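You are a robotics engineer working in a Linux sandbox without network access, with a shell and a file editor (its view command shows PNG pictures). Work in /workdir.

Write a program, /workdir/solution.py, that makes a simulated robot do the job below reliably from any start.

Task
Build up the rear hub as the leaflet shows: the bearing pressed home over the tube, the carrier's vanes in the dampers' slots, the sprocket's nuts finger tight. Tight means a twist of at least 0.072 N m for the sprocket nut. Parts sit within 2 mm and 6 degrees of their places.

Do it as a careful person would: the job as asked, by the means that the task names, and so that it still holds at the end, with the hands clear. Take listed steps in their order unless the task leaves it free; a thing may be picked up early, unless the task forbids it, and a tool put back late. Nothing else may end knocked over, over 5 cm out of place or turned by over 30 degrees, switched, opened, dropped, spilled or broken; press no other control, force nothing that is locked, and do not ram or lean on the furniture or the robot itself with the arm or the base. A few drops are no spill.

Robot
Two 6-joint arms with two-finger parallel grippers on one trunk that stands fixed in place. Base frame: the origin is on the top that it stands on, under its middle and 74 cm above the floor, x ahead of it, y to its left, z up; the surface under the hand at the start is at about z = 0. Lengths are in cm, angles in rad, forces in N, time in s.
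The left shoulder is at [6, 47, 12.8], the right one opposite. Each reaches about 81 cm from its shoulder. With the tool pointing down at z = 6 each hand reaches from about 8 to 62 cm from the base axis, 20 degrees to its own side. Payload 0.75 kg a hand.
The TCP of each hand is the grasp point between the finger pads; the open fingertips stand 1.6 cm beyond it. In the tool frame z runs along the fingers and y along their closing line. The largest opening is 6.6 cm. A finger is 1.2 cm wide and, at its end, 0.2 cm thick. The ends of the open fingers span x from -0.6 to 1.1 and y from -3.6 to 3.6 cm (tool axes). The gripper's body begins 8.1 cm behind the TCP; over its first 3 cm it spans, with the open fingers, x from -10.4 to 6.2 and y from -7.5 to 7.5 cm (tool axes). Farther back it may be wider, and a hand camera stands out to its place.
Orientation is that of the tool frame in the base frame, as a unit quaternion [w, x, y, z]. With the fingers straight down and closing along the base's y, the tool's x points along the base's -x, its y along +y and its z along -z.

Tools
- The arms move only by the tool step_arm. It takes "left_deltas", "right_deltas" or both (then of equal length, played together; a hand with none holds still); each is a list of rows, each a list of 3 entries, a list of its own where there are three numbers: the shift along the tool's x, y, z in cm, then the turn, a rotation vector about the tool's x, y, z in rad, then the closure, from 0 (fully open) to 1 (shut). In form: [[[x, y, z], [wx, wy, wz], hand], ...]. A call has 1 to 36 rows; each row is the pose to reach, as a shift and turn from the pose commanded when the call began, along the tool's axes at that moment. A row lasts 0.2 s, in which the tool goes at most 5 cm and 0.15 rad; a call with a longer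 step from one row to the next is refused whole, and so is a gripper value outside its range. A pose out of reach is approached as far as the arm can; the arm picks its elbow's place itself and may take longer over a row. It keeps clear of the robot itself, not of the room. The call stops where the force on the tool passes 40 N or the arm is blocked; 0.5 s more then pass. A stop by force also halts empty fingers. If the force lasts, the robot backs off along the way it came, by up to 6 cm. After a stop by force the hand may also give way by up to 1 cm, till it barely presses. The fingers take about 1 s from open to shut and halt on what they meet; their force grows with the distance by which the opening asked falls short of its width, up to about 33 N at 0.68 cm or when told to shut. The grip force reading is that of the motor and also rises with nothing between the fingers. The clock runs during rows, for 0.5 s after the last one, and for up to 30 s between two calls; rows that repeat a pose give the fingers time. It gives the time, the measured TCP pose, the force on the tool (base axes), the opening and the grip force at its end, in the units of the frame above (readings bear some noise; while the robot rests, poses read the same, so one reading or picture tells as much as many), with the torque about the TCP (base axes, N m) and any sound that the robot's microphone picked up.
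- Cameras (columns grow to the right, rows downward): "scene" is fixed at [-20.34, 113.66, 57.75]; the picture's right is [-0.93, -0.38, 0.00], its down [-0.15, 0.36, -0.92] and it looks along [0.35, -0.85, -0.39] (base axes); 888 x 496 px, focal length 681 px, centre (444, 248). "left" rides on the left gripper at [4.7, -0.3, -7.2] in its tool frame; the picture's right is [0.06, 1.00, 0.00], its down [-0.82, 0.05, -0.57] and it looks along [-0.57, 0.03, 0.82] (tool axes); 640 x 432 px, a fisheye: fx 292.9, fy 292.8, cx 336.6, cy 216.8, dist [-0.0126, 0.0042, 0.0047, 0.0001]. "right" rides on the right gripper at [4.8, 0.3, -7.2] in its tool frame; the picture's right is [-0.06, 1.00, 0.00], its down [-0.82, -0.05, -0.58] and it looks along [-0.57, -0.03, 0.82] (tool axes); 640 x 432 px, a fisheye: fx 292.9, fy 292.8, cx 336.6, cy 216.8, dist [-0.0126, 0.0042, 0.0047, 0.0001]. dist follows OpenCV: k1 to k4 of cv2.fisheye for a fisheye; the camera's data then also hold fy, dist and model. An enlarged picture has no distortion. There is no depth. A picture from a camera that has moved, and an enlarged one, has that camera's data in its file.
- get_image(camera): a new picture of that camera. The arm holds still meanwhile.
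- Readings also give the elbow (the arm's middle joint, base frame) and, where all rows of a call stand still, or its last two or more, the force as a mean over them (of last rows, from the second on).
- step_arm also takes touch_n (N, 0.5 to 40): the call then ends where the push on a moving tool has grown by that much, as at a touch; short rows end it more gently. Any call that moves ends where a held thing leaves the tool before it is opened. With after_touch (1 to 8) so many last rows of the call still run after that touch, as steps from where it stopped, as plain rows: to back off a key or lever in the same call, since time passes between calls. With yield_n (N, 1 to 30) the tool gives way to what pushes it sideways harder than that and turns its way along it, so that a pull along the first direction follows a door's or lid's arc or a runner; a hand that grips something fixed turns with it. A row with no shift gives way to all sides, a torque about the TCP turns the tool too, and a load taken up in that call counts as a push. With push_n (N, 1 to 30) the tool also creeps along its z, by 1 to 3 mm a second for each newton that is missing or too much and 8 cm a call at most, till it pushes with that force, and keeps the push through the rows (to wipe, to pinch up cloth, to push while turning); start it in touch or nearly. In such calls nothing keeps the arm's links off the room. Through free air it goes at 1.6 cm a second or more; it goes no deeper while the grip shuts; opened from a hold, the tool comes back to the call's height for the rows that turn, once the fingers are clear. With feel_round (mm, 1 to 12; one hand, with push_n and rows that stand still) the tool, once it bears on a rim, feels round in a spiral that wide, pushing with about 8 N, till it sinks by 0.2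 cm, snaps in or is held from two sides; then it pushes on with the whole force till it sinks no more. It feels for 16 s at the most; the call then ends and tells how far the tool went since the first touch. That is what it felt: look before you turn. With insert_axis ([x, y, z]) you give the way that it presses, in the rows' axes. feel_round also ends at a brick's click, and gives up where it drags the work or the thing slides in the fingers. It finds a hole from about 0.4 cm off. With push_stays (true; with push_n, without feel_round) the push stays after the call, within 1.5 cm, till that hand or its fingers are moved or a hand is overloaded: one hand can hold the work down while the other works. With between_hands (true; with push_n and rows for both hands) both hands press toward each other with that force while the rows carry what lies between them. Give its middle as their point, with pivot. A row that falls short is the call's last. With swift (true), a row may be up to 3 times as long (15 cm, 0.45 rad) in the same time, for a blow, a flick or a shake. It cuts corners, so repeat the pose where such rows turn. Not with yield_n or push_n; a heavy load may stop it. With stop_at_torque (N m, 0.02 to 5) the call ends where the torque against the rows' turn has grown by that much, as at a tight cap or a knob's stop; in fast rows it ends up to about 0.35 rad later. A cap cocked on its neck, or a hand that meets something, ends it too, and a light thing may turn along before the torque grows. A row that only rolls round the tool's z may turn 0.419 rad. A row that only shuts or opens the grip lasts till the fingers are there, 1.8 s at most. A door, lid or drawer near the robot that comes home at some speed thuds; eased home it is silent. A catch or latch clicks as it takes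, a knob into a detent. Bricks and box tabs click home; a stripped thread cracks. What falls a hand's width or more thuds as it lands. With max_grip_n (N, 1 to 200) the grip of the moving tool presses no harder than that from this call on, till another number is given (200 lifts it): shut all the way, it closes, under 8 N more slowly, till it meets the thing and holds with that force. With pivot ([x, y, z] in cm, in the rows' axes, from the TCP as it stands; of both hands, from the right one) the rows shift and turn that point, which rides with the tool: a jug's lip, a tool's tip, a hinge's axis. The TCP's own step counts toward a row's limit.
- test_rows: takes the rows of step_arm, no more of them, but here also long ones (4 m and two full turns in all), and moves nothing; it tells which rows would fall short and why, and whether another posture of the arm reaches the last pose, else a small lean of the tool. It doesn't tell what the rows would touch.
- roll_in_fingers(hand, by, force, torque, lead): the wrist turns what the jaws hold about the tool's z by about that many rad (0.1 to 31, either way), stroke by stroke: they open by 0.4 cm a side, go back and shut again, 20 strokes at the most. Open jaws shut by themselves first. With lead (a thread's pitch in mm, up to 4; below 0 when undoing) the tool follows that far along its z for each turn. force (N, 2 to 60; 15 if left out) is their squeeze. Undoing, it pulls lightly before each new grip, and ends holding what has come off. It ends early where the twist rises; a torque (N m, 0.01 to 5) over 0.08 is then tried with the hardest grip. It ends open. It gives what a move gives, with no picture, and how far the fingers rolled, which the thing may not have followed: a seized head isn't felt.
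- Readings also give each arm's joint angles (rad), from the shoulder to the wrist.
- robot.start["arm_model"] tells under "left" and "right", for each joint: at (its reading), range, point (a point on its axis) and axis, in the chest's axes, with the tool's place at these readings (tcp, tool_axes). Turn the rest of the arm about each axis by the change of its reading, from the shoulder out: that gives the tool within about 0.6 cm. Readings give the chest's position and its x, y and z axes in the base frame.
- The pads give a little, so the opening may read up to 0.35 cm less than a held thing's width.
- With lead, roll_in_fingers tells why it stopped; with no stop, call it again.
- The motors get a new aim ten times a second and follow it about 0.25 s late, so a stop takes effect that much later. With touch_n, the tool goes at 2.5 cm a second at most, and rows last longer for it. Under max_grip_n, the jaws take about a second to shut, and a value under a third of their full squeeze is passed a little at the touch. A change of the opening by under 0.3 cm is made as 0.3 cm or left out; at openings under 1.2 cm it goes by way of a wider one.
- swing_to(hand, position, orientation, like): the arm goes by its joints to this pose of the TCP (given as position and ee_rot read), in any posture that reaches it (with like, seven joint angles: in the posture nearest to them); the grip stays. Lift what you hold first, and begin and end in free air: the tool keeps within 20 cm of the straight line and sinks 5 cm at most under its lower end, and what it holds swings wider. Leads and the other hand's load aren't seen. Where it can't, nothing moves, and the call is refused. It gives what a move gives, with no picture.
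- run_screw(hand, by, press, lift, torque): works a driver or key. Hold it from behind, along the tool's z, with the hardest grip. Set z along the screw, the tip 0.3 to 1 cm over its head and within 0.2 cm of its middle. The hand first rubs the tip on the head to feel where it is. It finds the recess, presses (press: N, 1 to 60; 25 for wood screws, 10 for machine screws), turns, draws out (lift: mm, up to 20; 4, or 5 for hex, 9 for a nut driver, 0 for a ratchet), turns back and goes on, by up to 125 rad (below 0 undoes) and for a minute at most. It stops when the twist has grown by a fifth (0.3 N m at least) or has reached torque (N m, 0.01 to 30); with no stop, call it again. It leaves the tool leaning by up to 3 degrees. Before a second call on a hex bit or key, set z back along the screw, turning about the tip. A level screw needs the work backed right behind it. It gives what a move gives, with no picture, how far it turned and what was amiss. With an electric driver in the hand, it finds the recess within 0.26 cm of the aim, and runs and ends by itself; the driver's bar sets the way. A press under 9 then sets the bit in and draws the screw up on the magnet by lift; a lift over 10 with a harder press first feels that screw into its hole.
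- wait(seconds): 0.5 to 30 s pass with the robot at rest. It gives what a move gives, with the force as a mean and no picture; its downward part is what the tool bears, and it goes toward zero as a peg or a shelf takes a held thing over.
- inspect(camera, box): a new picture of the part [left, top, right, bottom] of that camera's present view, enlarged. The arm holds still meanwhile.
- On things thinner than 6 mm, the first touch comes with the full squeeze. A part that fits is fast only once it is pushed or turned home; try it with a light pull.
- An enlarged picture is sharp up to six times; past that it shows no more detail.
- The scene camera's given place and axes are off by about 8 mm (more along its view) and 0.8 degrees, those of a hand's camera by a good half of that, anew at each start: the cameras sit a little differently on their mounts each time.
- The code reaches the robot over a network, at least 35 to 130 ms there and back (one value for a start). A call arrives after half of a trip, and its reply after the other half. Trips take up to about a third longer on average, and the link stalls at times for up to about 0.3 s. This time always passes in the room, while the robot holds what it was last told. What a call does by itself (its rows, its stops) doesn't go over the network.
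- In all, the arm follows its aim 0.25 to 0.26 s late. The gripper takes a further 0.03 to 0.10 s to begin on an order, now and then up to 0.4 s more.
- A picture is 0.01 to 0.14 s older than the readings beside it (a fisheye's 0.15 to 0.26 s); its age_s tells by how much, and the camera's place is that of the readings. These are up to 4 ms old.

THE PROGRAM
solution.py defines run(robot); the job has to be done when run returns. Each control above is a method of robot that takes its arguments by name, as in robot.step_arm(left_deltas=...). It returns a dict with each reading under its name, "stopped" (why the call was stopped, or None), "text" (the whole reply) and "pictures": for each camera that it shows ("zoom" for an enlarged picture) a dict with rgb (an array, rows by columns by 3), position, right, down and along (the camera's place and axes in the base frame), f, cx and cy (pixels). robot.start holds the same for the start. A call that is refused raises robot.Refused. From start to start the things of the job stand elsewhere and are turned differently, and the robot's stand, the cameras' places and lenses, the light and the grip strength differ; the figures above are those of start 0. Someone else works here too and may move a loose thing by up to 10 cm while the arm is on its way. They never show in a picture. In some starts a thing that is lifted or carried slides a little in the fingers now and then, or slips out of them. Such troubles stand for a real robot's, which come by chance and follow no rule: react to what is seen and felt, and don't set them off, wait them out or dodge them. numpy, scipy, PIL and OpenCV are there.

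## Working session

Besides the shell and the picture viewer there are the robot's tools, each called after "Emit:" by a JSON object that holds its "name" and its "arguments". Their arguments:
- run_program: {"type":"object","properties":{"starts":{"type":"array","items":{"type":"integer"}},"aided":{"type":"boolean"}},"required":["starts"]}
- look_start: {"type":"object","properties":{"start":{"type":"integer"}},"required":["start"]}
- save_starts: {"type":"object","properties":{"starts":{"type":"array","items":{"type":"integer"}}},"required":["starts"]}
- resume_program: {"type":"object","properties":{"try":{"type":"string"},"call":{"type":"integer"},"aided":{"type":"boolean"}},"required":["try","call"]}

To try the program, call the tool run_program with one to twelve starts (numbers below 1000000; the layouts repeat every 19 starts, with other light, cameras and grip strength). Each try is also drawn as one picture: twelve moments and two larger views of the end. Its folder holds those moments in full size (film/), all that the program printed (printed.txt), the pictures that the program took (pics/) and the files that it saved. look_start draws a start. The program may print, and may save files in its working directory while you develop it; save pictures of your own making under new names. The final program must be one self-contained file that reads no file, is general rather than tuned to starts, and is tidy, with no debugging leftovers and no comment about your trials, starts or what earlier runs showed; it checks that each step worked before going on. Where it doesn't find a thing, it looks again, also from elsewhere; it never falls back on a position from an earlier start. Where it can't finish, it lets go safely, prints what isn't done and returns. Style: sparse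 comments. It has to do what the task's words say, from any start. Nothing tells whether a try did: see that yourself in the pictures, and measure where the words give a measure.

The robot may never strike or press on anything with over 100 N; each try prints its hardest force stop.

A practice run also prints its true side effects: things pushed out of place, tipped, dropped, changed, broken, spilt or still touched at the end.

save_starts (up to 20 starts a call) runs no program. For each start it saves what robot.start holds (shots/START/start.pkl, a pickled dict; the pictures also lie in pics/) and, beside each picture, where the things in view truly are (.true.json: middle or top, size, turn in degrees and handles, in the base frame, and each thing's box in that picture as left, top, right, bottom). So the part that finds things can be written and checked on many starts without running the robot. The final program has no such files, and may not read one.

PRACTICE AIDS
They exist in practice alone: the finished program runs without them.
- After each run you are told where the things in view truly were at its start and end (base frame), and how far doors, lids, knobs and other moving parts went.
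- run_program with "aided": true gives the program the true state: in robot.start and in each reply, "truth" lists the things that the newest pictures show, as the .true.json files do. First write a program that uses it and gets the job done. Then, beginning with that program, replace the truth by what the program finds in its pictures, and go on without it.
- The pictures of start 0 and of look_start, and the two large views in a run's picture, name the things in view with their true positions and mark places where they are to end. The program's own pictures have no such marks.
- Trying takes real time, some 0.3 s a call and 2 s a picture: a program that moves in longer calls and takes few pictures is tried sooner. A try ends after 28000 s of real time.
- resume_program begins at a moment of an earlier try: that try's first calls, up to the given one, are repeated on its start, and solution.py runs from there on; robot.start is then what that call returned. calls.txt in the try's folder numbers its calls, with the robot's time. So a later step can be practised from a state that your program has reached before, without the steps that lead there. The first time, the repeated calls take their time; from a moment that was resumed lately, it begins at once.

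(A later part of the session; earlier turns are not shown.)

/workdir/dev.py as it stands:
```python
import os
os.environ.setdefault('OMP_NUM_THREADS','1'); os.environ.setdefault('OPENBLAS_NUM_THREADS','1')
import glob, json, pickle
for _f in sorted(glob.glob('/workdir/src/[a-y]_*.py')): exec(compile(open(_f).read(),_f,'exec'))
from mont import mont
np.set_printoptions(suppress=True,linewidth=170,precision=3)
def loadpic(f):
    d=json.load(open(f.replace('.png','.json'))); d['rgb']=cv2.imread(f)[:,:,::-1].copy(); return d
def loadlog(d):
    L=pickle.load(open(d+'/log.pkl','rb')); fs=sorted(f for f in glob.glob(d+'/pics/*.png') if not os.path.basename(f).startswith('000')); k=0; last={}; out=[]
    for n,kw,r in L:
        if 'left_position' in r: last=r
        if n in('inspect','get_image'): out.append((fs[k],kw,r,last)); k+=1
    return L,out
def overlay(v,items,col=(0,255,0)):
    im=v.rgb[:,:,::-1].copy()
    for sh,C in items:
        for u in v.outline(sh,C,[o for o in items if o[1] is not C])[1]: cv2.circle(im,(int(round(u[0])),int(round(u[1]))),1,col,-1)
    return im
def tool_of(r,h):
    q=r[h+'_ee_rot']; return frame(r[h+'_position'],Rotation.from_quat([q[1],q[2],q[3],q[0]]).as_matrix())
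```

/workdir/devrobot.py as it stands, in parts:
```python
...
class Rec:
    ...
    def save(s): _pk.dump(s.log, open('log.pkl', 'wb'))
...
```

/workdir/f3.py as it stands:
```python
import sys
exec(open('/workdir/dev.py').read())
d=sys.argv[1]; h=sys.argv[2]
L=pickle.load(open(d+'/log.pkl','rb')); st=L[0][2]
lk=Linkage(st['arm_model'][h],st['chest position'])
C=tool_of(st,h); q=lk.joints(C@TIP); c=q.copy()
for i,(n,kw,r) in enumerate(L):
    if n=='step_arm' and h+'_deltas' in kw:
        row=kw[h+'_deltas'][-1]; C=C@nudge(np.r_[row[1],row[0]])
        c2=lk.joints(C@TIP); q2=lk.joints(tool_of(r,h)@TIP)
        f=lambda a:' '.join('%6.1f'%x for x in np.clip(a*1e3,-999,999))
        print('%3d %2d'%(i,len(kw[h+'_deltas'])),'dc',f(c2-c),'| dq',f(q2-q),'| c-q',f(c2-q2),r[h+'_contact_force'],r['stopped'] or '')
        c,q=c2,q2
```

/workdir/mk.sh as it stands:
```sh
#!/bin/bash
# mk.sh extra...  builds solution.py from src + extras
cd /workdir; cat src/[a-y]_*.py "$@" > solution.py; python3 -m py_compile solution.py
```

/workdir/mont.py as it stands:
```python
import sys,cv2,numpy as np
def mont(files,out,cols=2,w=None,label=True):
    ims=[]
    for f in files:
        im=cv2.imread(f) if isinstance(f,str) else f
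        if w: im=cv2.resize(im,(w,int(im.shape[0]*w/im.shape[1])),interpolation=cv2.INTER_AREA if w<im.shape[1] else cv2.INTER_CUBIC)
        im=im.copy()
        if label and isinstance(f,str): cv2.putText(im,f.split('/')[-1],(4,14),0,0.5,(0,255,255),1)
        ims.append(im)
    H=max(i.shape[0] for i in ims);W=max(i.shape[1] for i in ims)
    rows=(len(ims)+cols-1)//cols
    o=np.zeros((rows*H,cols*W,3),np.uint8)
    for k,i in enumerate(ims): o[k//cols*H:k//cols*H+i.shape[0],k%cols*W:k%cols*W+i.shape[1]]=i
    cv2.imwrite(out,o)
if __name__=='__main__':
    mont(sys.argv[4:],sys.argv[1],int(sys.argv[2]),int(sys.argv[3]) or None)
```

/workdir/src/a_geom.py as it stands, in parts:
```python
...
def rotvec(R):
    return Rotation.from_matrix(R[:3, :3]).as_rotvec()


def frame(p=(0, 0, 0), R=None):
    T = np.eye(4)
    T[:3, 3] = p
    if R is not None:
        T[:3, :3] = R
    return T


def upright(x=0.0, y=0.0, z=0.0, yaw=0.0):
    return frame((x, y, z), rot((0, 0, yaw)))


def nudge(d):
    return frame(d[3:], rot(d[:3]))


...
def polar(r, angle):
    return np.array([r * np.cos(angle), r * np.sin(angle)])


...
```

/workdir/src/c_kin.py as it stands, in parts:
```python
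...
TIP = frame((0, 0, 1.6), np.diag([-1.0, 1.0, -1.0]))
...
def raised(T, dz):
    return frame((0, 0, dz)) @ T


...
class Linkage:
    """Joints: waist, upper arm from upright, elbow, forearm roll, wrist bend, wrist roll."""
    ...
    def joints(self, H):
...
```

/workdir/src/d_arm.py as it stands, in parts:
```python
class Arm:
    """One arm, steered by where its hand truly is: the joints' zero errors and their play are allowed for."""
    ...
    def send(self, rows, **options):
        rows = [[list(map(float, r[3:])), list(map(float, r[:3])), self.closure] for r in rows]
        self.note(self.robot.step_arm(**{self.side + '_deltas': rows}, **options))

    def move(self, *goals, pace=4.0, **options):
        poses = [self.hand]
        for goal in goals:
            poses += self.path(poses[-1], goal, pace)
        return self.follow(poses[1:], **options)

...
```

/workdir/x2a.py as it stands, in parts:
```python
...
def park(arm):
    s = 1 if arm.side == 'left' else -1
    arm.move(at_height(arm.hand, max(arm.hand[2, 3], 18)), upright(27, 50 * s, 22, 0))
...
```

Emit:
{"name": "run_program", "arguments": {"starts": [4,9,11,16]}}

```text
start 4: the program ran to its end; ended at 110 s after 61 calls; force stops 0; side effects: none; picture: runs/009_start4/film.png
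truly, at the start (base frame, cm): rear wheel hub middle [43.4, 1.9, 3.5], turned -154.0 degrees; distance tube middle [8.3, 10.1, 2.4], turned 143.0 degrees; rubber damper middle [28.1, -5.4, 1.2], turned 37.0 degrees; rubber damper middle [28.7, -18.8, 1.2], turned -175.0 degrees; rubber damper middle [41.0, -38.3, 1.2], turned 133.0 degrees; rubber damper middle [25.7, -30.7, 1.2], turned 82.0 degrees; sprocket carrier middle [43.2, -19.5, 2.3], turned -14.0 degrees; rear sprocket middle [39.5, 26.0, 2.5], turned -90.0 degrees; wheel bearing middle [29.0, 11.3, 0.6], turned 64.0 degrees; sprocket nut middle [19.5, -7.3, 0.5], turned -149.0 degrees; sprocket nut middle [22.6, 7.7, 0.5], turned -40.0 degrees; sprocket nut middle [25.4, 24.9, 0.5], turned 107.0 degrees; sprocket nut middle [39.9, 17.8, 0.5], turned 20.0 degrees; leaflet middle [67.4, 11.6, 13.3], turned -90.0 degrees
truly, at the end (base frame, cm): rear wheel hub middle [43.4, 1.9, 3.5], turned -154.0 degrees; distance tube middle [8.3, 10.1, 2.4], turned 143.0 degrees; rubber damper middle [28.1, -5.4, 1.2], turned 37.0 degrees; rubber damper middle [28.7, -18.8, 1.2], turned -175.0 degrees; rubber damper middle [41.0, -38.3, 1.2], turned 133.0 degrees; rubber damper middle [25.7, -30.7, 1.2], turned 82.0 degrees; sprocket carrier middle [43.2, -19.5, 2.3], turned -14.0 degrees; rear sprocket middle [39.5, 26.0, 2.5], turned -90.0 degrees; wheel bearing middle [29.0, 11.3, 0.6], turned 64.0 degrees; sprocket nut middle [19.5, -7.3, 0.5], turned -149.0 degrees; sprocket nut middle [22.6, 7.7, 0.5], turned -40.0 degrees; sprocket nut middle [25.4, 24.9, 0.5], turned 107.0 degrees; sprocket nut middle [39.9, 17.8, 0.5], turned 20.0 degrees
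left rms [[0.44, 0.32, 1.79, 1.61], [0.47, 0.31, 0.7, 1.58], [0.22, 0.21, 1.04, 0.65], [0.24, 0.12, 0.77, 1.62]] max xy [2.6 1.4 1.6 1.3]
right rms [[0.48, 0.19, 1.46, 1.31], [0.53, 0.13, 0.58, 1.48], [0.22, 0.11, 0.81, 0.65], [0.26, 0.21, 0.81, 0.45]] max xy [3.2 1.  1.8 1.2]

start 9: the program ran to its end; ended at 108 s after 61 calls; force stops 0; side effects: none; picture: runs/009_start9/film.png
truly, at the start (base frame, cm): rear wheel hub middle [30.5, -5.0, 3.5], turned -80.0 degrees; distance tube middle [23.4, -25.2, 2.4], turned 53.0 degrees; rubber damper middle [11.3, -25.2, 1.2], turned -97.0 degrees; rubber damper middle [41.7, -48.6, 1.2], turned 30.0 degrees; rubber damper middle [46.7, -0.8, 1.2], turned 32.0 degrees; rubber damper middle [25.1, -44.7, 1.2], turned -112.0 degrees; sprocket carrier middle [35.2, -26.0, 2.3], turned 45.0 degrees; rear sprocket middle [39.5, 16.0, 2.5], turned -90.0 degrees; wheel bearing middle [42.5, -40.6, 0.6], turned 166.0 degrees; sprocket nut middle [31.1, 30.3, 0.5], turned 79.0 degrees; sprocket nut middle [48.8, 20.2, 0.5], turned 105.0 degrees; sprocket nut middle [11.2, 19.5, 0.5], turned -33.0 degrees; sprocket nut middle [49.4, 6.2, 0.5], turned -89.0 degrees; leaflet middle [63.2, -5.5, 13.3], turned -95.0 degrees
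truly, at the end (base frame, cm): rear wheel hub middle [30.5, -5.0, 3.5], turned -80.0 degrees; distance tube middle [23.4, -25.2, 2.4], turned 53.0 degrees; rubber damper middle [11.3, -25.2, 1.2], turned -97.0 degrees; rubber damper middle [41.7, -48.6, 1.2], turned 30.0 degrees; rubber damper middle [46.7, -0.8, 1.2], turned 32.0 degrees; rubber damper middle [25.1, -44.7, 1.2], turned -112.0 degrees; sprocket carrier middle [35.2, -26.0, 2.3], turned 45.0 degrees; rear sprocket middle [39.5, 16.0, 2.5], turned -90.0 degrees; wheel bearing middle [42.5, -40.6, 0.6], turned 166.0 degrees; sprocket nut middle [31.1, 30.3, 0.5], turned 79.0 degrees; sprocket nut middle [48.8, 20.2, 0.5], turned 105.0 degrees; sprocket nut middle [11.2, 19.5, 0.5], turned -33.0 degrees; sprocket nut middle [49.4, 6.2, 0.5], turned -89.0 degrees
left rms [[0.5, 0.16, 1.48, 3.13], [0.53, 0.18, 1.43, 1.56], [0.28, 0.18, 0.95, 1.73], [0.26, 0.19, 0.96, 1.63]] max xy [2.3 2.  1.5 1.6]
right rms [[0.51, 0.28, 2.09, 3.41], [0.53, 0.32, 1.22, 2.14], [0.3, 0.19, 1.4, 1.08], [0.23, 0.24, 1.56, 1.53]] max xy [4.  1.6 2.  2.2]

start 11: the program ran to its end; ended at 110 s after 61 calls; force stops 0; side effects: none; picture: runs/009_start11/film.png
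truly, at the start (base frame, cm): rear wheel hub middle [30.0, -5.1, 3.5], turned -86.0 degrees; distance tube middle [38.4, -43.3, 2.4], turned 158.0 degrees; rubber damper middle [21.8, -19.2, 1.2], turned 24.0 degrees; rubber damper middle [21.5, -31.2, 1.2], turned -180.0 degrees; rubber damper middle [43.9, -7.6, 1.2], turned 159.0 degrees; rubber damper middle [22.4, -40.8, 1.2], turned -70.0 degrees; sprocket carrier middle [44.2, -23.7, 2.3], turned 36.0 degrees; rear sprocket middle [39.5, 16.0, 2.5], turned -90.0 degrees; wheel bearing middle [39.1, -37.7, 0.6], turned 180.0 degrees; sprocket nut middle [19.0, -0.6, 0.5], turned -120.0 degrees; sprocket nut middle [52.6, 5.3, 0.5], turned -4.0 degrees; sprocket nut middle [15.4, -0.6, 0.5], turned 110.0 degrees; sprocket nut middle [27.6, 31.5, 0.5], turned 124.0 degrees; leaflet middle [66.3, -1.7, 13.3], turned -89.0 degrees
truly, at the end (base frame, cm): rear wheel hub middle [33.1, -10.9, 3.5], turned -86.0 degrees; distance tube middle [38.4, -43.3, 2.4], turned 158.0 degrees; rubber damper middle [21.8, -19.2, 1.2], turned 24.0 degrees; rubber damper middle [21.5, -31.2, 1.2], turned -180.0 degrees; rubber damper middle [43.9, -7.6, 1.2], turned 159.0 degrees; rubber damper middle [22.4, -40.8, 1.2], turned -70.0 degrees; sprocket carrier middle [44.2, -23.7, 2.3], turned 36.0 degrees; rear sprocket middle [39.5, 16.0, 2.5], turned -90.0 degrees; wheel bearing middle [39.1, -37.7, 0.6], turned 180.0 degrees; sprocket nut middle [19.0, -0.6, 0.5], turned -120.0 degrees; sprocket nut middle [52.6, 5.3, 0.5], turned -4.0 degrees; sprocket nut middle [15.4, -0.6, 0.5], turned 110.0 degrees; sprocket nut middle [27.6, 31.5, 0.5], turned 124.0 degrees
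left rms [[0.56, 0.13, 2.07, 2.12], [0.64, 0.19, 1.03, 1.17], [0.2, 0.13, 0.93, 0.92], [0.22, 0.23, 0.9, 1.02]] max xy [3.1 2.  1.5 1.3]
right rms [[0.45, 0.13, 2.0, 2.64], [0.45, 0.13, 0.61, 2.3], [0.28, 0.15, 0.76, 0.9], [0.26, 0.1, 1.1, 1.58]] max xy [4.2 1.2 1.2 2.2]

start 16: the program ran to its end; ended at 109 s after 61 calls; force stops 0; side effects: none; picture: runs/009_start16/film.png
truly, at the start (base frame, cm): rear wheel hub middle [31.7, 10.5, 3.5], turned -91.0 degrees; distance tube middle [46.1, 17.4, 2.4], turned -43.0 degrees; rubber damper middle [31.4, -38.8, 1.2], turned -91.0 degrees; rubber damper middle [29.3, -13.2, 1.2], turned -50.0 degrees; rubber damper middle [35.7, -27.5, 1.2], turned -150.0 degrees; rubber damper middle [59.6, -26.0, 1.2], turned -37.0 degrees; sprocket carrier middle [43.0, -8.3, 2.3], turned -88.0 degrees; rear sprocket middle [39.5, 31.0, 2.5], turned -90.0 degrees; wheel bearing middle [14.7, -8.4, 0.6], turned 29.0 degrees; sprocket nut middle [20.7, 12.4, 0.5], turned -149.0 degrees; sprocket nut middle [21.0, 31.5, 0.5], turned 105.0 degrees; sprocket nut middle [44.9, 46.3, 0.5], turned -72.0 degrees; sprocket nut middle [9.1, 29.2, 0.5], turned -98.0 degrees; leaflet middle [64.6, 9.3, 13.3], turned -94.0 degrees
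truly, at the end (base frame, cm): rear wheel hub middle [31.7, 10.5, 3.5], turned -91.0 degrees; distance tube middle [46.1, 17.4, 2.4], turned -43.0 degrees; rubber damper middle [31.4, -38.8, 1.2], turned -91.0 degrees; rubber damper middle [29.3, -13.2, 1.2], turned -50.0 degrees; rubber damper middle [35.7, -27.5, 1.2], turned -150.0 degrees; rubber damper middle [59.6, -26.0, 1.2], turned -37.0 degrees; sprocket carrier middle [43.0, -8.3, 2.3], turned -88.0 degrees; rear sprocket middle [39.5, 31.0, 2.5], turned -90.0 degrees; wheel bearing middle [14.7, -8.4, 0.6], turned 29.0 degrees; sprocket nut middle [20.7, 12.4, 0.5], turned -149.0 degrees; sprocket nut middle [21.0, 31.5, 0.5], turned 105.0 degrees; sprocket nut middle [44.9, 46.3, 0.5], turned -72.0 degrees; sprocket nut middle [9.1, 29.2, 0.5], turned -98.0 degrees
left rms [[0.43, 0.23, 1.8, 1.45], [0.47, 0.25, 0.56, 2.25], [0.22, 0.21, 0.84, 1.01], [0.22, 0.2, 0.91, 1.48]] max xy [3.4 0.7 1.3 1.3]
right rms [[0.5, 0.35, 2.65, 2.3], [0.55, 0.34, 0.97, 0.94], [0.17, 0.1, 1.05, 0.86], [0.23, 0.1, 1.13, 2.49]] max xy [4.8 1.7 1.4 1.5]
```

```bash
cd /workdir && python3 f3.py runs/009_start9 right | cut -c1-170 | head -32; python3 f3.py runs/009_start4 left | cut -c1-170 | head -22
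```

```text
  2 13 dc -999.0 -438.9  713.9    5.6 -294.5 -995.1 | dq -999.0 -430.4  703.9   15.2 -282.8 -997.4 | c-q    4.5   -8.6   10.0   -9.6  -11.7    2.3 [1.7, 0.2, 2.4] 
 32 17 dc  999.0  374.2   47.9  -12.1 -388.6  240.7 | dq  999.0  359.9   51.6  -24.1 -400.3  245.7 | c-q   -1.7    5.7    6.4    2.4    0.0   -2.8 [0.3, 0.6, 1.8] 
 33  2 dc    9.0    8.4    0.5   -0.0   -8.9    8.1 | dq    1.8    7.4    2.7   -0.0  -10.1   -0.8 | c-q    5.5    6.8    4.1    2.4    1.2    6.1 [0.5, 0.5, 1.3] 
 34  3 dc  -11.1    3.4   33.2   16.5  -49.4  -10.2 | dq   -3.3    6.1   26.8   10.0  -36.7    0.4 | c-q   -2.3    4.1   10.6    8.8  -11.5   -4.6 [0.7, 0.3, 0.0] 
 35  4 dc   -2.8   11.9   24.9    2.7  -47.9   -6.8 | dq   -0.4    8.5   24.2    5.0  -47.6   -0.6 | c-q   -4.6    7.6   11.3    6.6  -11.8  -10.8 [0.6, 0.5, 1.5] 
 36  8 dc  -28.9  278.2 -450.5   -2.5  176.3  103.0 | dq  -34.1  277.4 -441.6    4.3  163.5   96.6 | c-q    0.6    8.4    2.5   -0.2    0.9   -4.4 [-0.4, -0.3, 1.6] 
 37  3 dc   -5.9    8.1   17.9    0.1  -25.9   -6.0 | dq   -3.7    6.8   20.0    0.1  -26.8   -6.5 | c-q   -1.6    9.7    0.3   -0.2    1.8   -3.9 [-0.1, 0.0, 1.0] 
 38  3 dc    1.3   14.2   14.6  -10.9  -24.3    8.6 | dq   -0.6   20.6    7.1   -5.7  -21.6   -0.8 | c-q    0.3    3.3    7.8   -5.4   -1.0    5.4 [-0.4, 0.2, 0.5] 
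 39  3 dc    1.9    4.6   27.4   -1.3  -33.6    5.4 | dq   -1.7    3.1   27.1   -3.5  -27.9   10.2 | c-q    3.9    4.8    8.1   -3.2   -6.7    0.6 [1.2, 0.4, 0.7] 
 40  5 dc   18.4  169.3 -354.1    2.1  180.8  278.3 | dq   25.5  167.8 -343.8   -3.5  171.9  281.5 | c-q   -3.2    6.3   -2.2    2.4    2.2   -2.6 [-0.6, -0.9, 0.4] 
 41  3 dc   -5.3    8.5   13.6    0.1  -22.1   -5.3 | dq   -8.1   10.9    5.0   -0.0  -16.0   -4.2 | c-q   -0.4    3.9    6.4    2.5   -3.9   -3.7 [0.0, 0.2, -0.3] 
 42  4 dc    0.2    5.2   30.7    9.8  -35.7   -0.7 | dq   -0.2   12.6   21.0    4.2  -29.3    1.5 | c-q    0.0   -3.6   16.0    8.1  -10.3   -5.9 [0.9, 0.4, 1.2] 
 43  3 dc    0.4    1.1   30.6    1.6  -35.9   -2.3 | dq    0.5    0.4   41.9    2.9  -42.3    1.7 | c-q   -0.0   -2.9    4.7    6.8   -3.9   -9.9 [1.0, 1.1, 0.6] 
 44  5 dc  114.9  126.4 -319.1   -3.8  187.9  -32.8 | dq  118.2  115.7 -313.8    1.4  188.1  -39.8 | c-q   -3.3    7.8   -0.6    1.6   -4.2   -2.9 [0.0, 1.0, 2.2] 
 45  6 dc  -10.1   11.2   28.8    0.2  -40.0  -10.3 | dq   -9.6   13.8   23.2    0.1  -39.8   -9.7 | c-q   -3.7    5.3    5.0    1.8   -4.4   -3.5 [0.1, 0.1, 1.1] 
 46  4 dc    0.7    7.0   23.1   -2.8  -21.6   13.5 | dq    0.3    6.1   22.3   -5.7  -22.7    7.3 | c-q   -3.3    6.1    5.8    4.6   -3.3    2.7 [0.4, 0.1, 1.1] 
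 47  4 dc    0.5    6.7   24.7    6.9  -28.6    2.1 | dq   -0.6   10.4   21.5    4.3  -24.9    1.3 | c-q   -2.1    2.4    9.0    7.2   -7.0    3.5 [-0.1, -0.2, 1.2] 
 48 15 dc  -49.2   67.2 -218.4   -0.9  147.2 -999.0 | dq  -45.9   71.2 -221.5    2.7  147.8 -999.0 | c-q   -5.4   -1.6   12.2    3.6   -7.6   -9.6 [0.4, 1.0, 0.3] 
 49  3 dc   -7.8    0.5   28.6    0.1  -29.0   -8.1 | dq  -11.1   -1.1   29.3    1.7  -32.3   -8.6 | c-q   -2.1    0.1   11.4    2.0   -4.3   -9.1 [0.1, 0.0, 1.2] 
 50  4 dc   10.1    2.3   31.3   -6.0  -31.3   -5.5 | dq    8.8    6.8   19.3   -5.6  -19.6   -7.1 | c-q   -0.7   -4.4   23.5    1.6  -15.9   -7.5 [0.0, 0.8, 1.7] 
 51  4 dc   -8.7    0.5   37.1   -0.1  -41.5    1.5 | dq   -5.3    2.5   35.1   -2.0  -37.5   -3.4 | c-q   -4.0   -6.5   25.5    3.5  -20.0   -2.6 [-0.2, 0.5, 2.2] 
 52  8 dc  102.0   64.4 -254.0    0.1  164.1  522.6 | dq  100.6   81.5 -246.3    0.3  157.0  523.8 | c-q   -2.6  -23.5   17.8    3.3  -13.0   -3.7 [1.3, 3.2, 0.9] 
 53  4 dc   -3.0   27.8   26.8    0.0  -30.6   -3.1 | dq   -0.9    1.4   46.9    0.0  -48.3   -0.8 | c-q   -4.7    2.9   -2.3    3.3    4.7   -6.0 [-0.1, -0.4, 0.4] 
 54  3 dc   -2.8    5.1    8.5    1.5   -9.8   -6.0 | dq   -5.3    5.3    0.5    1.5   -2.0   -4.0 | c-q   -2.2    2.7    5.7    3.3   -3.1   -8.1 [0.6, -0.6, 0.5] 
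 55  4 dc    7.6    1.0   39.2   -0.1  -40.2   -2.1 | dq   -0.2    3.9   26.9    1.2  -33.5   -8.7 | c-q    5.6   -0.2   18.0    2.1   -9.9   -1.5 [0.9, -0.4, 1.3] 
 56 12 dc  -81.6 -265.9  361.8   -0.4  -93.1  906.8 | dq  -74.8 -261.8  350.3   -1.2  -80.3  909.1 | c-q   -1.2   -4.3   29.5    2.9  -22.7   -3.8 [0.6, 1.0, 0.8] 
 57  4 dc   -6.5    5.1   30.5    0.1  -35.6   -6.6 | dq   -4.9    5.1   39.5   -0.0  -47.5   -4.9 | c-q   -2.8   -4.2   20.4    3.0  -10.9   -5.4 [0.2, 0.0, 1.4] 
 58  3 dc   -1.6    1.2   22.7    0.1  -26.8   -1.9 | dq   -2.0    0.8   23.7   -0.0  -24.5   -2.0 | c-q   -2.3   -3.8   19.5    3.1  -13.2   -5.3 [0.5, 0.6, 1.4] 
 59  3 dc    0.5    7.8   21.1    0.0  -31.7    0.2 | dq   -0.8    2.2   29.4    0.0  -34.4   -0.9 | c-q   -1.0    1.7   11.1    3.1  -10.4   -4.2 [0.5, 0.0, 0.7] 
 60 22 dc -999.0 -936.8  669.4   12.2  260.4 -592.2 | dq -999.0 -936.9  692.9   26.9  240.1 -604.3 | c-q   11.6    1.8  -12.4  -11.6   10.0    7.8 [2.1, -0.3, 0.4] 
 61  2 dc   11.9   -4.6  -33.8  -29.1   27.8   21.6 | dq    9.2   -5.2  -20.9  -26.9   30.0   14.6 | c-q   14.3    2.3  -25.3  -13.8    7.7   14.8 [1.2, -0.7, -1.6] 
  1 18 dc  999.0 -853.3  999.0   -2.3 -190.2  999.0 | dq  999.0 -850.2  999.0  -16.8 -197.7  999.0 | c-q  -15.6   -3.1   -5.2   14.5    7.5  -11.5 [1.8, 0.6, 0.7] 
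  3 17 dc -999.0  376.6   34.2    5.1 -376.6 -999.0 | dq -999.0  360.0   25.6   20.2 -368.2 -999.0 | c-q   -2.2   13.6    3.5   -0.6   -0.9   -1.8 [0.0, 0.0, 1.0] 
  4  3 dc  -13.8   15.0   10.1   -0.2  -25.0  -13.8 | dq  -15.1   14.5   13.6   -0.2  -28.0  -13.2 | c-q   -0.9   14.1   -0.0   -0.6    2.1   -2.4 [0.0, 0.2, 2.0] 
  5  3 dc   10.0    2.5   30.2   -9.6  -48.4    0.2 | dq    2.1    4.8   26.3   -1.4  -44.5   -9.5 | c-q    7.0   11.8    3.9   -8.8   -1.8    7.2 [0.7, -0.5, 1.1] 
  6  4 dc    2.8   11.9   24.8   -4.3  -39.0   13.8 | dq    5.7   13.5   23.9   -9.1  -39.2   11.3 | c-q    4.2   10.2    4.8   -4.1   -1.6    9.7 [-0.4, 0.3, 1.8] 
  7  8 dc   70.6  275.4 -451.5    8.7  175.8    2.4 | dq   80.0  271.4 -447.0    5.4  172.3   19.5 | c-q   -5.2   14.2    0.3   -0.8    1.8   -7.4 [0.0, -0.9, 1.2] 
  8  4 dc   -9.4   10.5   21.5    0.0  -31.9   -9.3 | dq   -9.0   11.7   22.4    0.0  -34.0  -11.0 | c-q   -5.6   13.0   -0.6   -0.8    3.9   -5.7 [-0.4, 0.4, 1.7] 
  9  3 dc   -0.2   10.5   17.7   -0.5  -25.5   -6.4 | dq   -2.4   14.1   12.1   -0.4  -16.2  -12.3 | c-q   -3.4    9.4    5.0   -0.9   -5.4    0.2 [0.0, -0.5, 0.9] 
 10  4 dc    2.3    7.7   25.2   -0.2  -40.1    9.9 | dq   -0.4    4.7   27.0    1.0  -44.4    3.3 | c-q   -0.7   12.4    3.2   -2.1   -1.0    6.8 [0.8, 0.3, 0.9] 
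 11 13 dc  -30.7  171.4 -356.9   -0.8  191.1  999.0 | dq  -29.7  179.3 -365.0   -1.9  197.5  999.0 | c-q   -1.8    4.5   11.3   -1.0   -7.5    0.8 [0.0, 0.3, 1.2] 
 12  3 dc   -0.9    3.1   25.3   -0.0  -28.4   -0.8 | dq   -0.6    1.8   28.3   -0.0  -30.1   -0.5 | c-q   -2.1    5.8    8.3   -1.0   -5.8    0.5 [-0.6, -0.8, 0.7] 
 13  3 dc   -0.7    4.0   26.7    0.8  -37.1   -6.0 | dq   -3.8    1.7   33.1    3.6  -42.0   -5.8 | c-q    1.1    8.1    1.9   -3.8   -0.8    0.3 [0.9, -1.0, 0.2] 
 14  3 dc    8.1   10.6   14.9   -6.5  -24.5   -0.2 | dq    1.8   10.0   11.3    0.0  -21.3   -2.7 | c-q    7.4    8.6    5.6  -10.3   -4.0    2.8 [-0.1, 0.4, 1.4] 
 15  5 dc -101.4  127.4 -306.3   -1.7  179.0   32.0 | dq  -93.0  125.0 -301.4   -8.1  174.6   35.3 | c-q   -1.0   11.1    0.7   -3.9    0.4   -0.5 [1.0, -1.1, 0.7] 
 16  4 dc   -6.4    4.0   27.8    0.0  -31.8   -6.2 | dq   -4.4    7.8   20.7   -0.0  -28.6   -4.2 | c-q   -3.0    7.3    7.7   -3.9   -2.8   -2.5 [-0.1, -0.3, 1.6] 
 17  4 dc   -4.4    3.6   28.1    9.3  -28.9   -0.4 | dq   -5.6    0.7   33.1    8.1  -31.8   -5.0 | c-q   -1.8   10.2    2.7   -2.6    0.0    2.2 [0.2, -0.6, 0.3] 
 18  4 dc    1.2    8.8   18.8   -6.8  -26.8    8.7 | dq    0.4    9.3   17.7   -0.9  -25.2    3.2 | c-q   -1.0    9.7    3.9   -8.4   -1.6    7.6 [-0.3, -1.3, 1.8] 
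 19 10 dc   60.6   72.4 -223.5   -2.0  150.6  764.7 | dq   59.3   79.4 -236.2   -6.1  159.6  774.7 | c-q    0.4    2.7   16.7   -4.3  -10.5   -2.4 [0.9, -0.8, 1.4] 
 20  4 dc   -0.9  -26.9   38.4    0.0  -35.5   -0.7 | dq   -0.1   -1.7   41.6   -0.3  -36.0    0.0 | c-q   -0.3  -22.6   13.4   -4.0  -10.1   -3.2 [2.6, -4.8, 0.2] 
 21  3 dc   -2.6   -1.8   31.1    8.3  -37.0  -10.2 | dq   -0.7   -5.1   40.6    6.6  -43.0  -12.8 | c-q   -2.2  -19.2    3.9   -2.3   -4.1   -0.5 [3.0, -4.4, 0.7] 
 22  3 dc   -2.0   31.4   16.7   -2.0  -24.3    6.7 | dq   -1.1    5.3   10.1   -1.5  -21.6    0.8 | c-q   -3.2    6.9   10.4   -2.7   -6.8    5.4 [1.1, -0.9, 0.7] 
 23 12 dc  -36.8   69.9 -256.5   -0.3  168.4 -999.0 | dq  -39.9   97.2 -253.0    1.6  165.7 -999.0 | c-q   -0.1  -20.3    6.9   -4.7   -4.1   -1.4 [2.1, -6.1, 0.7] 
```

```bash
cd /workdir && cat > f5.py <<'E'
import sys
exec(open('/workdir/dev.py').read())
d=sys.argv[1]; h=sys.argv[2]
L=pickle.load(open(d+'/log.pkl','rb')); st=L[0][2]
M=tool_of(st,h); j=np.delete(st[h+'_joint angles'],2); lk=Linkage(st['arm_model'][h],st['chest position'])
sg=np.array([-1,1,1,-1,1,-1]) if h=='left' else np.ones(6)
for i,(n,kw,r) in enumerate(L):
    if n=='step_arm' and h+'_deltas' in kw:
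        row=kw[h+'_deltas'][-1]; C=M@nudge(np.r_[row[1],row[0]]); M2=tool_of(r,h); j2=np.delete(r[h+'_joint angles'],2)
        f=lambda a:' '.join('%6.1f'%x for x in np.clip(a,-999,999))
        print('%3d %2d'%(i,len(kw[h+'_deltas'])),'dc',f(10*(C-M)[:3,3]),'| err',f(10*(M2-C)[:3,3]),f(1e3*rotvec(M2[:3,:3]@C[:3,:3].T)),'| dc',f(1e3*(lk.joints(C@TIP)-lk.joints(M@TIP))),'dj',f(1e3*(j2-j)*sg),r['clock'])
        M,j=M2,j2
E
python3 f5.py runs/009_start9 right | head -32
```

```text
  2 13 dc   -4.3 -273.5  -91.7 | err    0.6    0.9    1.2   11.0    8.7   -1.6 | dc -999.0 -438.9  713.9    5.6 -294.5 -995.1 dj -999.0 -431.0  703.0   14.0 -283.0 -999.0 7.8
 32 17 dc  -62.5  289.4 -107.3 | err    0.8   -0.5   -1.5   -1.5  -16.6    1.2 | dc  999.0  362.6   43.6   -8.1 -388.2  234.4 dj  999.0  361.0   51.0  -24.0 -400.0  245.0 61.5
 33  2 dc   -1.6    2.7   -2.7 | err    1.7   -1.4   -0.3    0.0    0.2    1.7 | dc    9.0    8.4    0.5   -0.1   -8.9    8.1 dj    1.0    7.0    3.0    0.0  -10.0    0.0 62.4
 34  3 dc   -0.0   -0.6  -10.3 | err   -1.3    0.1    1.0  -10.7   -1.1   -0.3 | dc  -11.3    3.5   33.1   16.7  -49.3  -10.4 dj   -1.0    5.0   28.0   10.0  -38.0    0.0 63.6
 35  4 dc    1.0    0.9  -10.4 | err   -0.9    0.9    1.2    4.5    0.1   -4.5 | dc   -3.0   11.5   25.2    2.5  -47.8   -6.7 dj   -2.0   11.0   23.0    4.0  -46.0    0.0 65.0
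 36  8 dc   59.4   81.0   29.2 | err    0.0   -0.5   -2.0    6.9    2.7   -1.8 | dc  -30.4  279.9 -452.2   -1.8  176.1  100.2 dj  -35.0  277.0 -443.0    5.0  164.0   96.0 67.1
 37  3 dc    2.1   -1.1   -8.4 | err   -1.0    0.1   -0.1   -0.0   -0.1    2.7 | dc   -5.9    8.1   17.9    0.2  -25.9   -6.1 dj   -2.0    7.0   21.0    0.0  -28.0   -6.0 68.3
 38  3 dc    1.6   -0.4   -9.9 | err    0.6    1.5   -0.4    1.2    5.1    5.8 | dc    1.3   14.3   14.5  -10.9  -24.2    8.6 dj    0.0   19.0    8.0   -7.0  -21.0    0.0 69.4
 39  3 dc   -1.3   -1.0   -9.6 | err    1.1   -1.9    0.7   -4.5    0.2   -7.8 | dc    2.0    4.5   27.4   -1.2  -33.6    5.3 dj   -1.0    4.0   27.0   -3.0  -28.0   11.0 70.6
 40  5 dc   24.5   56.8   29.5 | err   -2.7    0.1   -2.3   -2.5   -4.6    5.6 | dc   18.1  170.7 -356.2    1.9  181.5  278.7 dj   24.0  169.0 -346.0   -2.0  175.0  281.0 72.1
 41  3 dc    2.6   -0.4   -7.9 | err    1.6    0.2    1.4   -0.0   -0.1   -3.9 | dc   -5.3    8.5   13.5    0.1  -22.0   -5.3 dj   -9.0   10.0    5.0    0.0  -17.0   -4.0 73.3
 42  4 dc   -2.2    0.2  -11.4 | err    1.7    0.4   -0.6   -6.4   -2.6   -1.3 | dc    0.2    5.1   30.9    9.8  -35.8   -0.6 dj    0.0   13.0   21.0    3.0  -30.0    0.0 74.7
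 43  3 dc   -1.0   -0.9   -9.4 | err   -1.2   -1.3   -3.0   -3.0    3.3   -4.0 | dc    0.3    0.8   31.0    1.5  -36.0   -2.1 dj    0.0    0.0   44.0    5.0  -44.0    0.0 75.8
 44  5 dc  -29.1   62.1   33.1 | err   -3.3   -0.6    4.1    7.3    1.9    8.6 | dc  114.4  129.3 -322.7   -3.3  189.3  -34.7 dj  119.0  113.0 -311.0   -1.0  185.0  -36.0 77.4
 45  6 dc    5.2   -0.7  -14.2 | err    0.3    1.3    0.4    2.5   -1.3   -0.1 | dc  -10.1   10.9   29.3    0.3  -40.2  -10.4 dj   -9.0   18.0   19.0    0.0  -35.0  -11.0 79.2
 46  4 dc   -0.3   -1.2  -10.4 | err    0.9    0.1    0.7    1.4   -3.8    6.1 | dc    0.7    6.9   23.3   -2.8  -21.7   13.5 dj    0.0    5.0   23.0   -4.0  -22.0    7.0 80.5
 47  4 dc   -1.6    0.2  -10.7 | err    0.9   -0.4   -0.9   -4.9   -0.5    0.3 | dc    0.4    6.6   24.9    6.9  -28.7    2.2 dj   -2.0    9.0   25.0    4.0  -30.0    2.0 81.9
 48 15 dc   31.2    7.5   31.0 | err   -1.8    1.0   -1.3   -0.1    3.7  -11.0 | dc  -48.6   69.3 -222.6   -0.6  149.0 -999.0 dj  -45.0   71.0 -222.0    1.0  148.0 -999.0 85.4
 49  3 dc    3.5   -2.1   -8.8 | err    1.5   -0.1    0.6    4.4   -0.5   -2.8 | dc   -7.8   -0.0   29.4    0.1  -29.3   -8.0 dj  -10.0    0.0   26.0    0.0  -29.0  -10.0 86.6
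 50  4 dc   -3.9    1.3  -10.6 | err    0.7   -0.0    1.3   -3.4    2.2    0.3 | dc   10.1    2.4   31.2   -6.0  -31.2   -5.5 dj    8.0    7.0   21.0   -3.0  -21.0   -5.0 88.0
 51  4 dc    3.9   -2.4  -11.3 | err   -1.3    0.5   -0.5   -4.5    0.2    8.5 | dc   -8.7   -0.5   38.6   -0.1  -42.1    1.5 dj   -7.0    2.0   33.0    0.0  -35.0   -4.0 89.3
 52  8 dc  -40.8   40.7   42.0 | err    0.2   -1.2  -11.4  -16.1    6.4   -3.2 | dc  101.8   72.0 -267.1    0.2  169.9  521.8 dj  103.0   82.0 -244.0   -3.0  155.0  524.0 91.5
 53  4 dc    1.8    0.0  -23.0 | err   -1.1    0.5    8.2   22.3   -8.9    0.1 | dc   -3.1   26.8   28.6    0.0  -31.4   -3.0 dj   -1.0    0.0   47.0    0.0  -50.0    0.0 92.9
 54  3 dc    1.2   -0.2   -5.3 | err    1.3   -0.5    2.3   -0.0   -0.1   -4.6 | dc   -2.8    5.2    8.3    1.5   -9.8   -6.1 dj   -6.0    5.0    2.0    3.0   -2.0   -6.0 94.1
 55  4 dc   -3.8    1.5  -12.3 | err    4.1   -0.4    2.1    2.9    0.2   -1.1 | dc    7.5    1.0   39.3   -0.1  -40.2   -2.0 dj    0.0    7.0   22.0    0.0  -30.0   -8.0 95.5
 56 12 dc   12.6  -73.1   27.6 | err   -2.1    2.1    1.8   -5.7    1.2    4.8 | dc  -81.3 -268.7  367.6    0.3  -96.3  907.2 dj  -75.0 -263.0  355.0    0.0  -84.0  909.0 98.4
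 57  4 dc    2.6   -1.8  -11.5 | err   -0.5    0.7   -2.7    2.5   -1.3    0.0 | dc   -6.5    4.2   31.8    0.1  -36.1   -6.6 dj   -5.0    5.0   36.0    0.0  -45.0   -5.0 99.8
 58  3 dc    0.5   -0.8   -7.3 | err   -0.1   -0.6   -0.1   -2.6    1.2   -0.2 | dc   -1.6    0.9   23.2    0.0  -26.9   -1.8 dj   -2.0    2.0   25.0    0.0  -24.0   -2.0 101.0
 59  3 dc    0.1    0.7   -9.9 | err   -0.1   -1.6    0.2    0.0    0.0   -0.2 | dc    0.4    7.4   21.6    0.0  -31.8    0.2 dj   -1.0    1.0   29.0    0.0  -35.0    0.0 102.1
 60 22 dc   -1.5 -453.5  130.2 | err    0.6   -0.8   -7.0   10.7    2.6   -1.1 | dc -999.0 -941.0  672.4   16.7  260.3 -592.5 dj -999.0 -939.0  693.0   28.0  239.0 -606.0 107.1
 61  2 dc   -0.3   -3.4   11.1 | err   -2.8    0.4   -3.8    4.0   14.5    5.2 | dc   11.2   -5.1  -33.6  -29.0   27.7   21.7 dj    8.0   -5.0  -19.0  -28.0   29.0   16.0 108.0
```

```bash
cd /workdir && cat > x3.py <<'E'
def run(robot):
    robot = Rec(robot)
    try:
        arms = [Arm(robot, 'left'), Arm(robot, 'right')]
        for a in arms: park(a)
        arm = arms[1]
        G = frame(arm.links.shoulder * (1, 1, 0)) @ upright(*polar(48, 1.1), 17, 1.1)
        arm.move(raised(G, 3), G)
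        z = lambda d: np.array([0, 0, 0, 0, 0, d]); 
        for rep in range(2):
            for k in range(24): arm.send([z(.2)])
            arm.send([z(-4), z(-7.8)]); arm.send([z(3)] * 2)
        for k in range(5): arm.send([z(.5), z(1), z(1)])
        arm.send([z(-4), z(-8)]); arm.send([z(3)] * 2)
        for k in range(5): arm.send([z(.1 * i) for i in range(1, 11)])
        arm.send([z(-4), z(-8)]); arm.send([z(3)] * 2)
        for k in range(5): arm.send([z(1)])
    finally:
        robot.save()
E
./mk.sh devrobot.py x2a.py x3.py
```

```text
(no output)
```

Emit:
{"name": "run_program", "arguments": {"starts": [9]}}

```text
start 9: the program ran to its end; ended at 80 s after 74 calls; force stops 0; side effects: none; picture: runs/010_start9/film.png
truly, at the start (base frame, cm): rear wheel hub middle [30.5, -5.0, 3.5], turned -80.0 degrees; distance tube middle [23.4, -25.2, 2.4], turned 53.0 degrees; rubber damper middle [11.3, -25.2, 1.2], turned -97.0 degrees; rubber damper middle [41.7, -48.6, 1.2], turned 30.0 degrees; rubber damper middle [46.7, -0.8, 1.2], turned 32.0 degrees; rubber damper middle [25.1, -44.7, 1.2], turned -112.0 degrees; sprocket carrier middle [35.2, -26.0, 2.3], turned 45.0 degrees; rear sprocket middle [39.5, 16.0, 2.5], turned -90.0 degrees; wheel bearing middle [42.5, -40.6, 0.6], turned 166.0 degrees; sprocket nut middle [31.1, 30.3, 0.5], turned 79.0 degrees; sprocket nut middle [48.8, 20.2, 0.5], turned 105.0 degrees; sprocket nut middle [11.2, 19.5, 0.5], turned -33.0 degrees; sprocket nut middle [49.4, 6.2, 0.5], turned -89.0 degrees; leaflet middle [63.2, -5.5, 13.3], turned -95.0 degrees
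truly, at the end (base frame, cm): rear wheel hub middle [30.5, -5.0, 3.5], turned -80.0 degrees; distance tube middle [23.4, -25.2, 2.4], turned 53.0 degrees; rubber damper middle [11.3, -25.2, 1.2], turned -97.0 degrees; rubber damper middle [41.7, -48.6, 1.2], turned 30.0 degrees; rubber damper middle [46.7, -0.8, 1.2], turned 32.0 degrees; rubber damper middle [25.1, -44.7, 1.2], turned -112.0 degrees; sprocket carrier middle [35.2, -26.0, 2.3], turned 45.0 degrees; rear sprocket middle [39.5, 16.0, 2.5], turned -90.0 degrees; wheel bearing middle [42.5, -40.6, 0.6], turned 166.0 degrees; sprocket nut middle [31.1, 30.3, 0.5], turned 79.0 degrees; sprocket nut middle [11.2, 19.5, 0.5], turned -33.0 degrees; sprocket nut middle [49.4, 6.2, 0.5], turned -89.0 degrees; leaflet middle [63.2, -5.5, 13.3], turned -95.0 degrees
```

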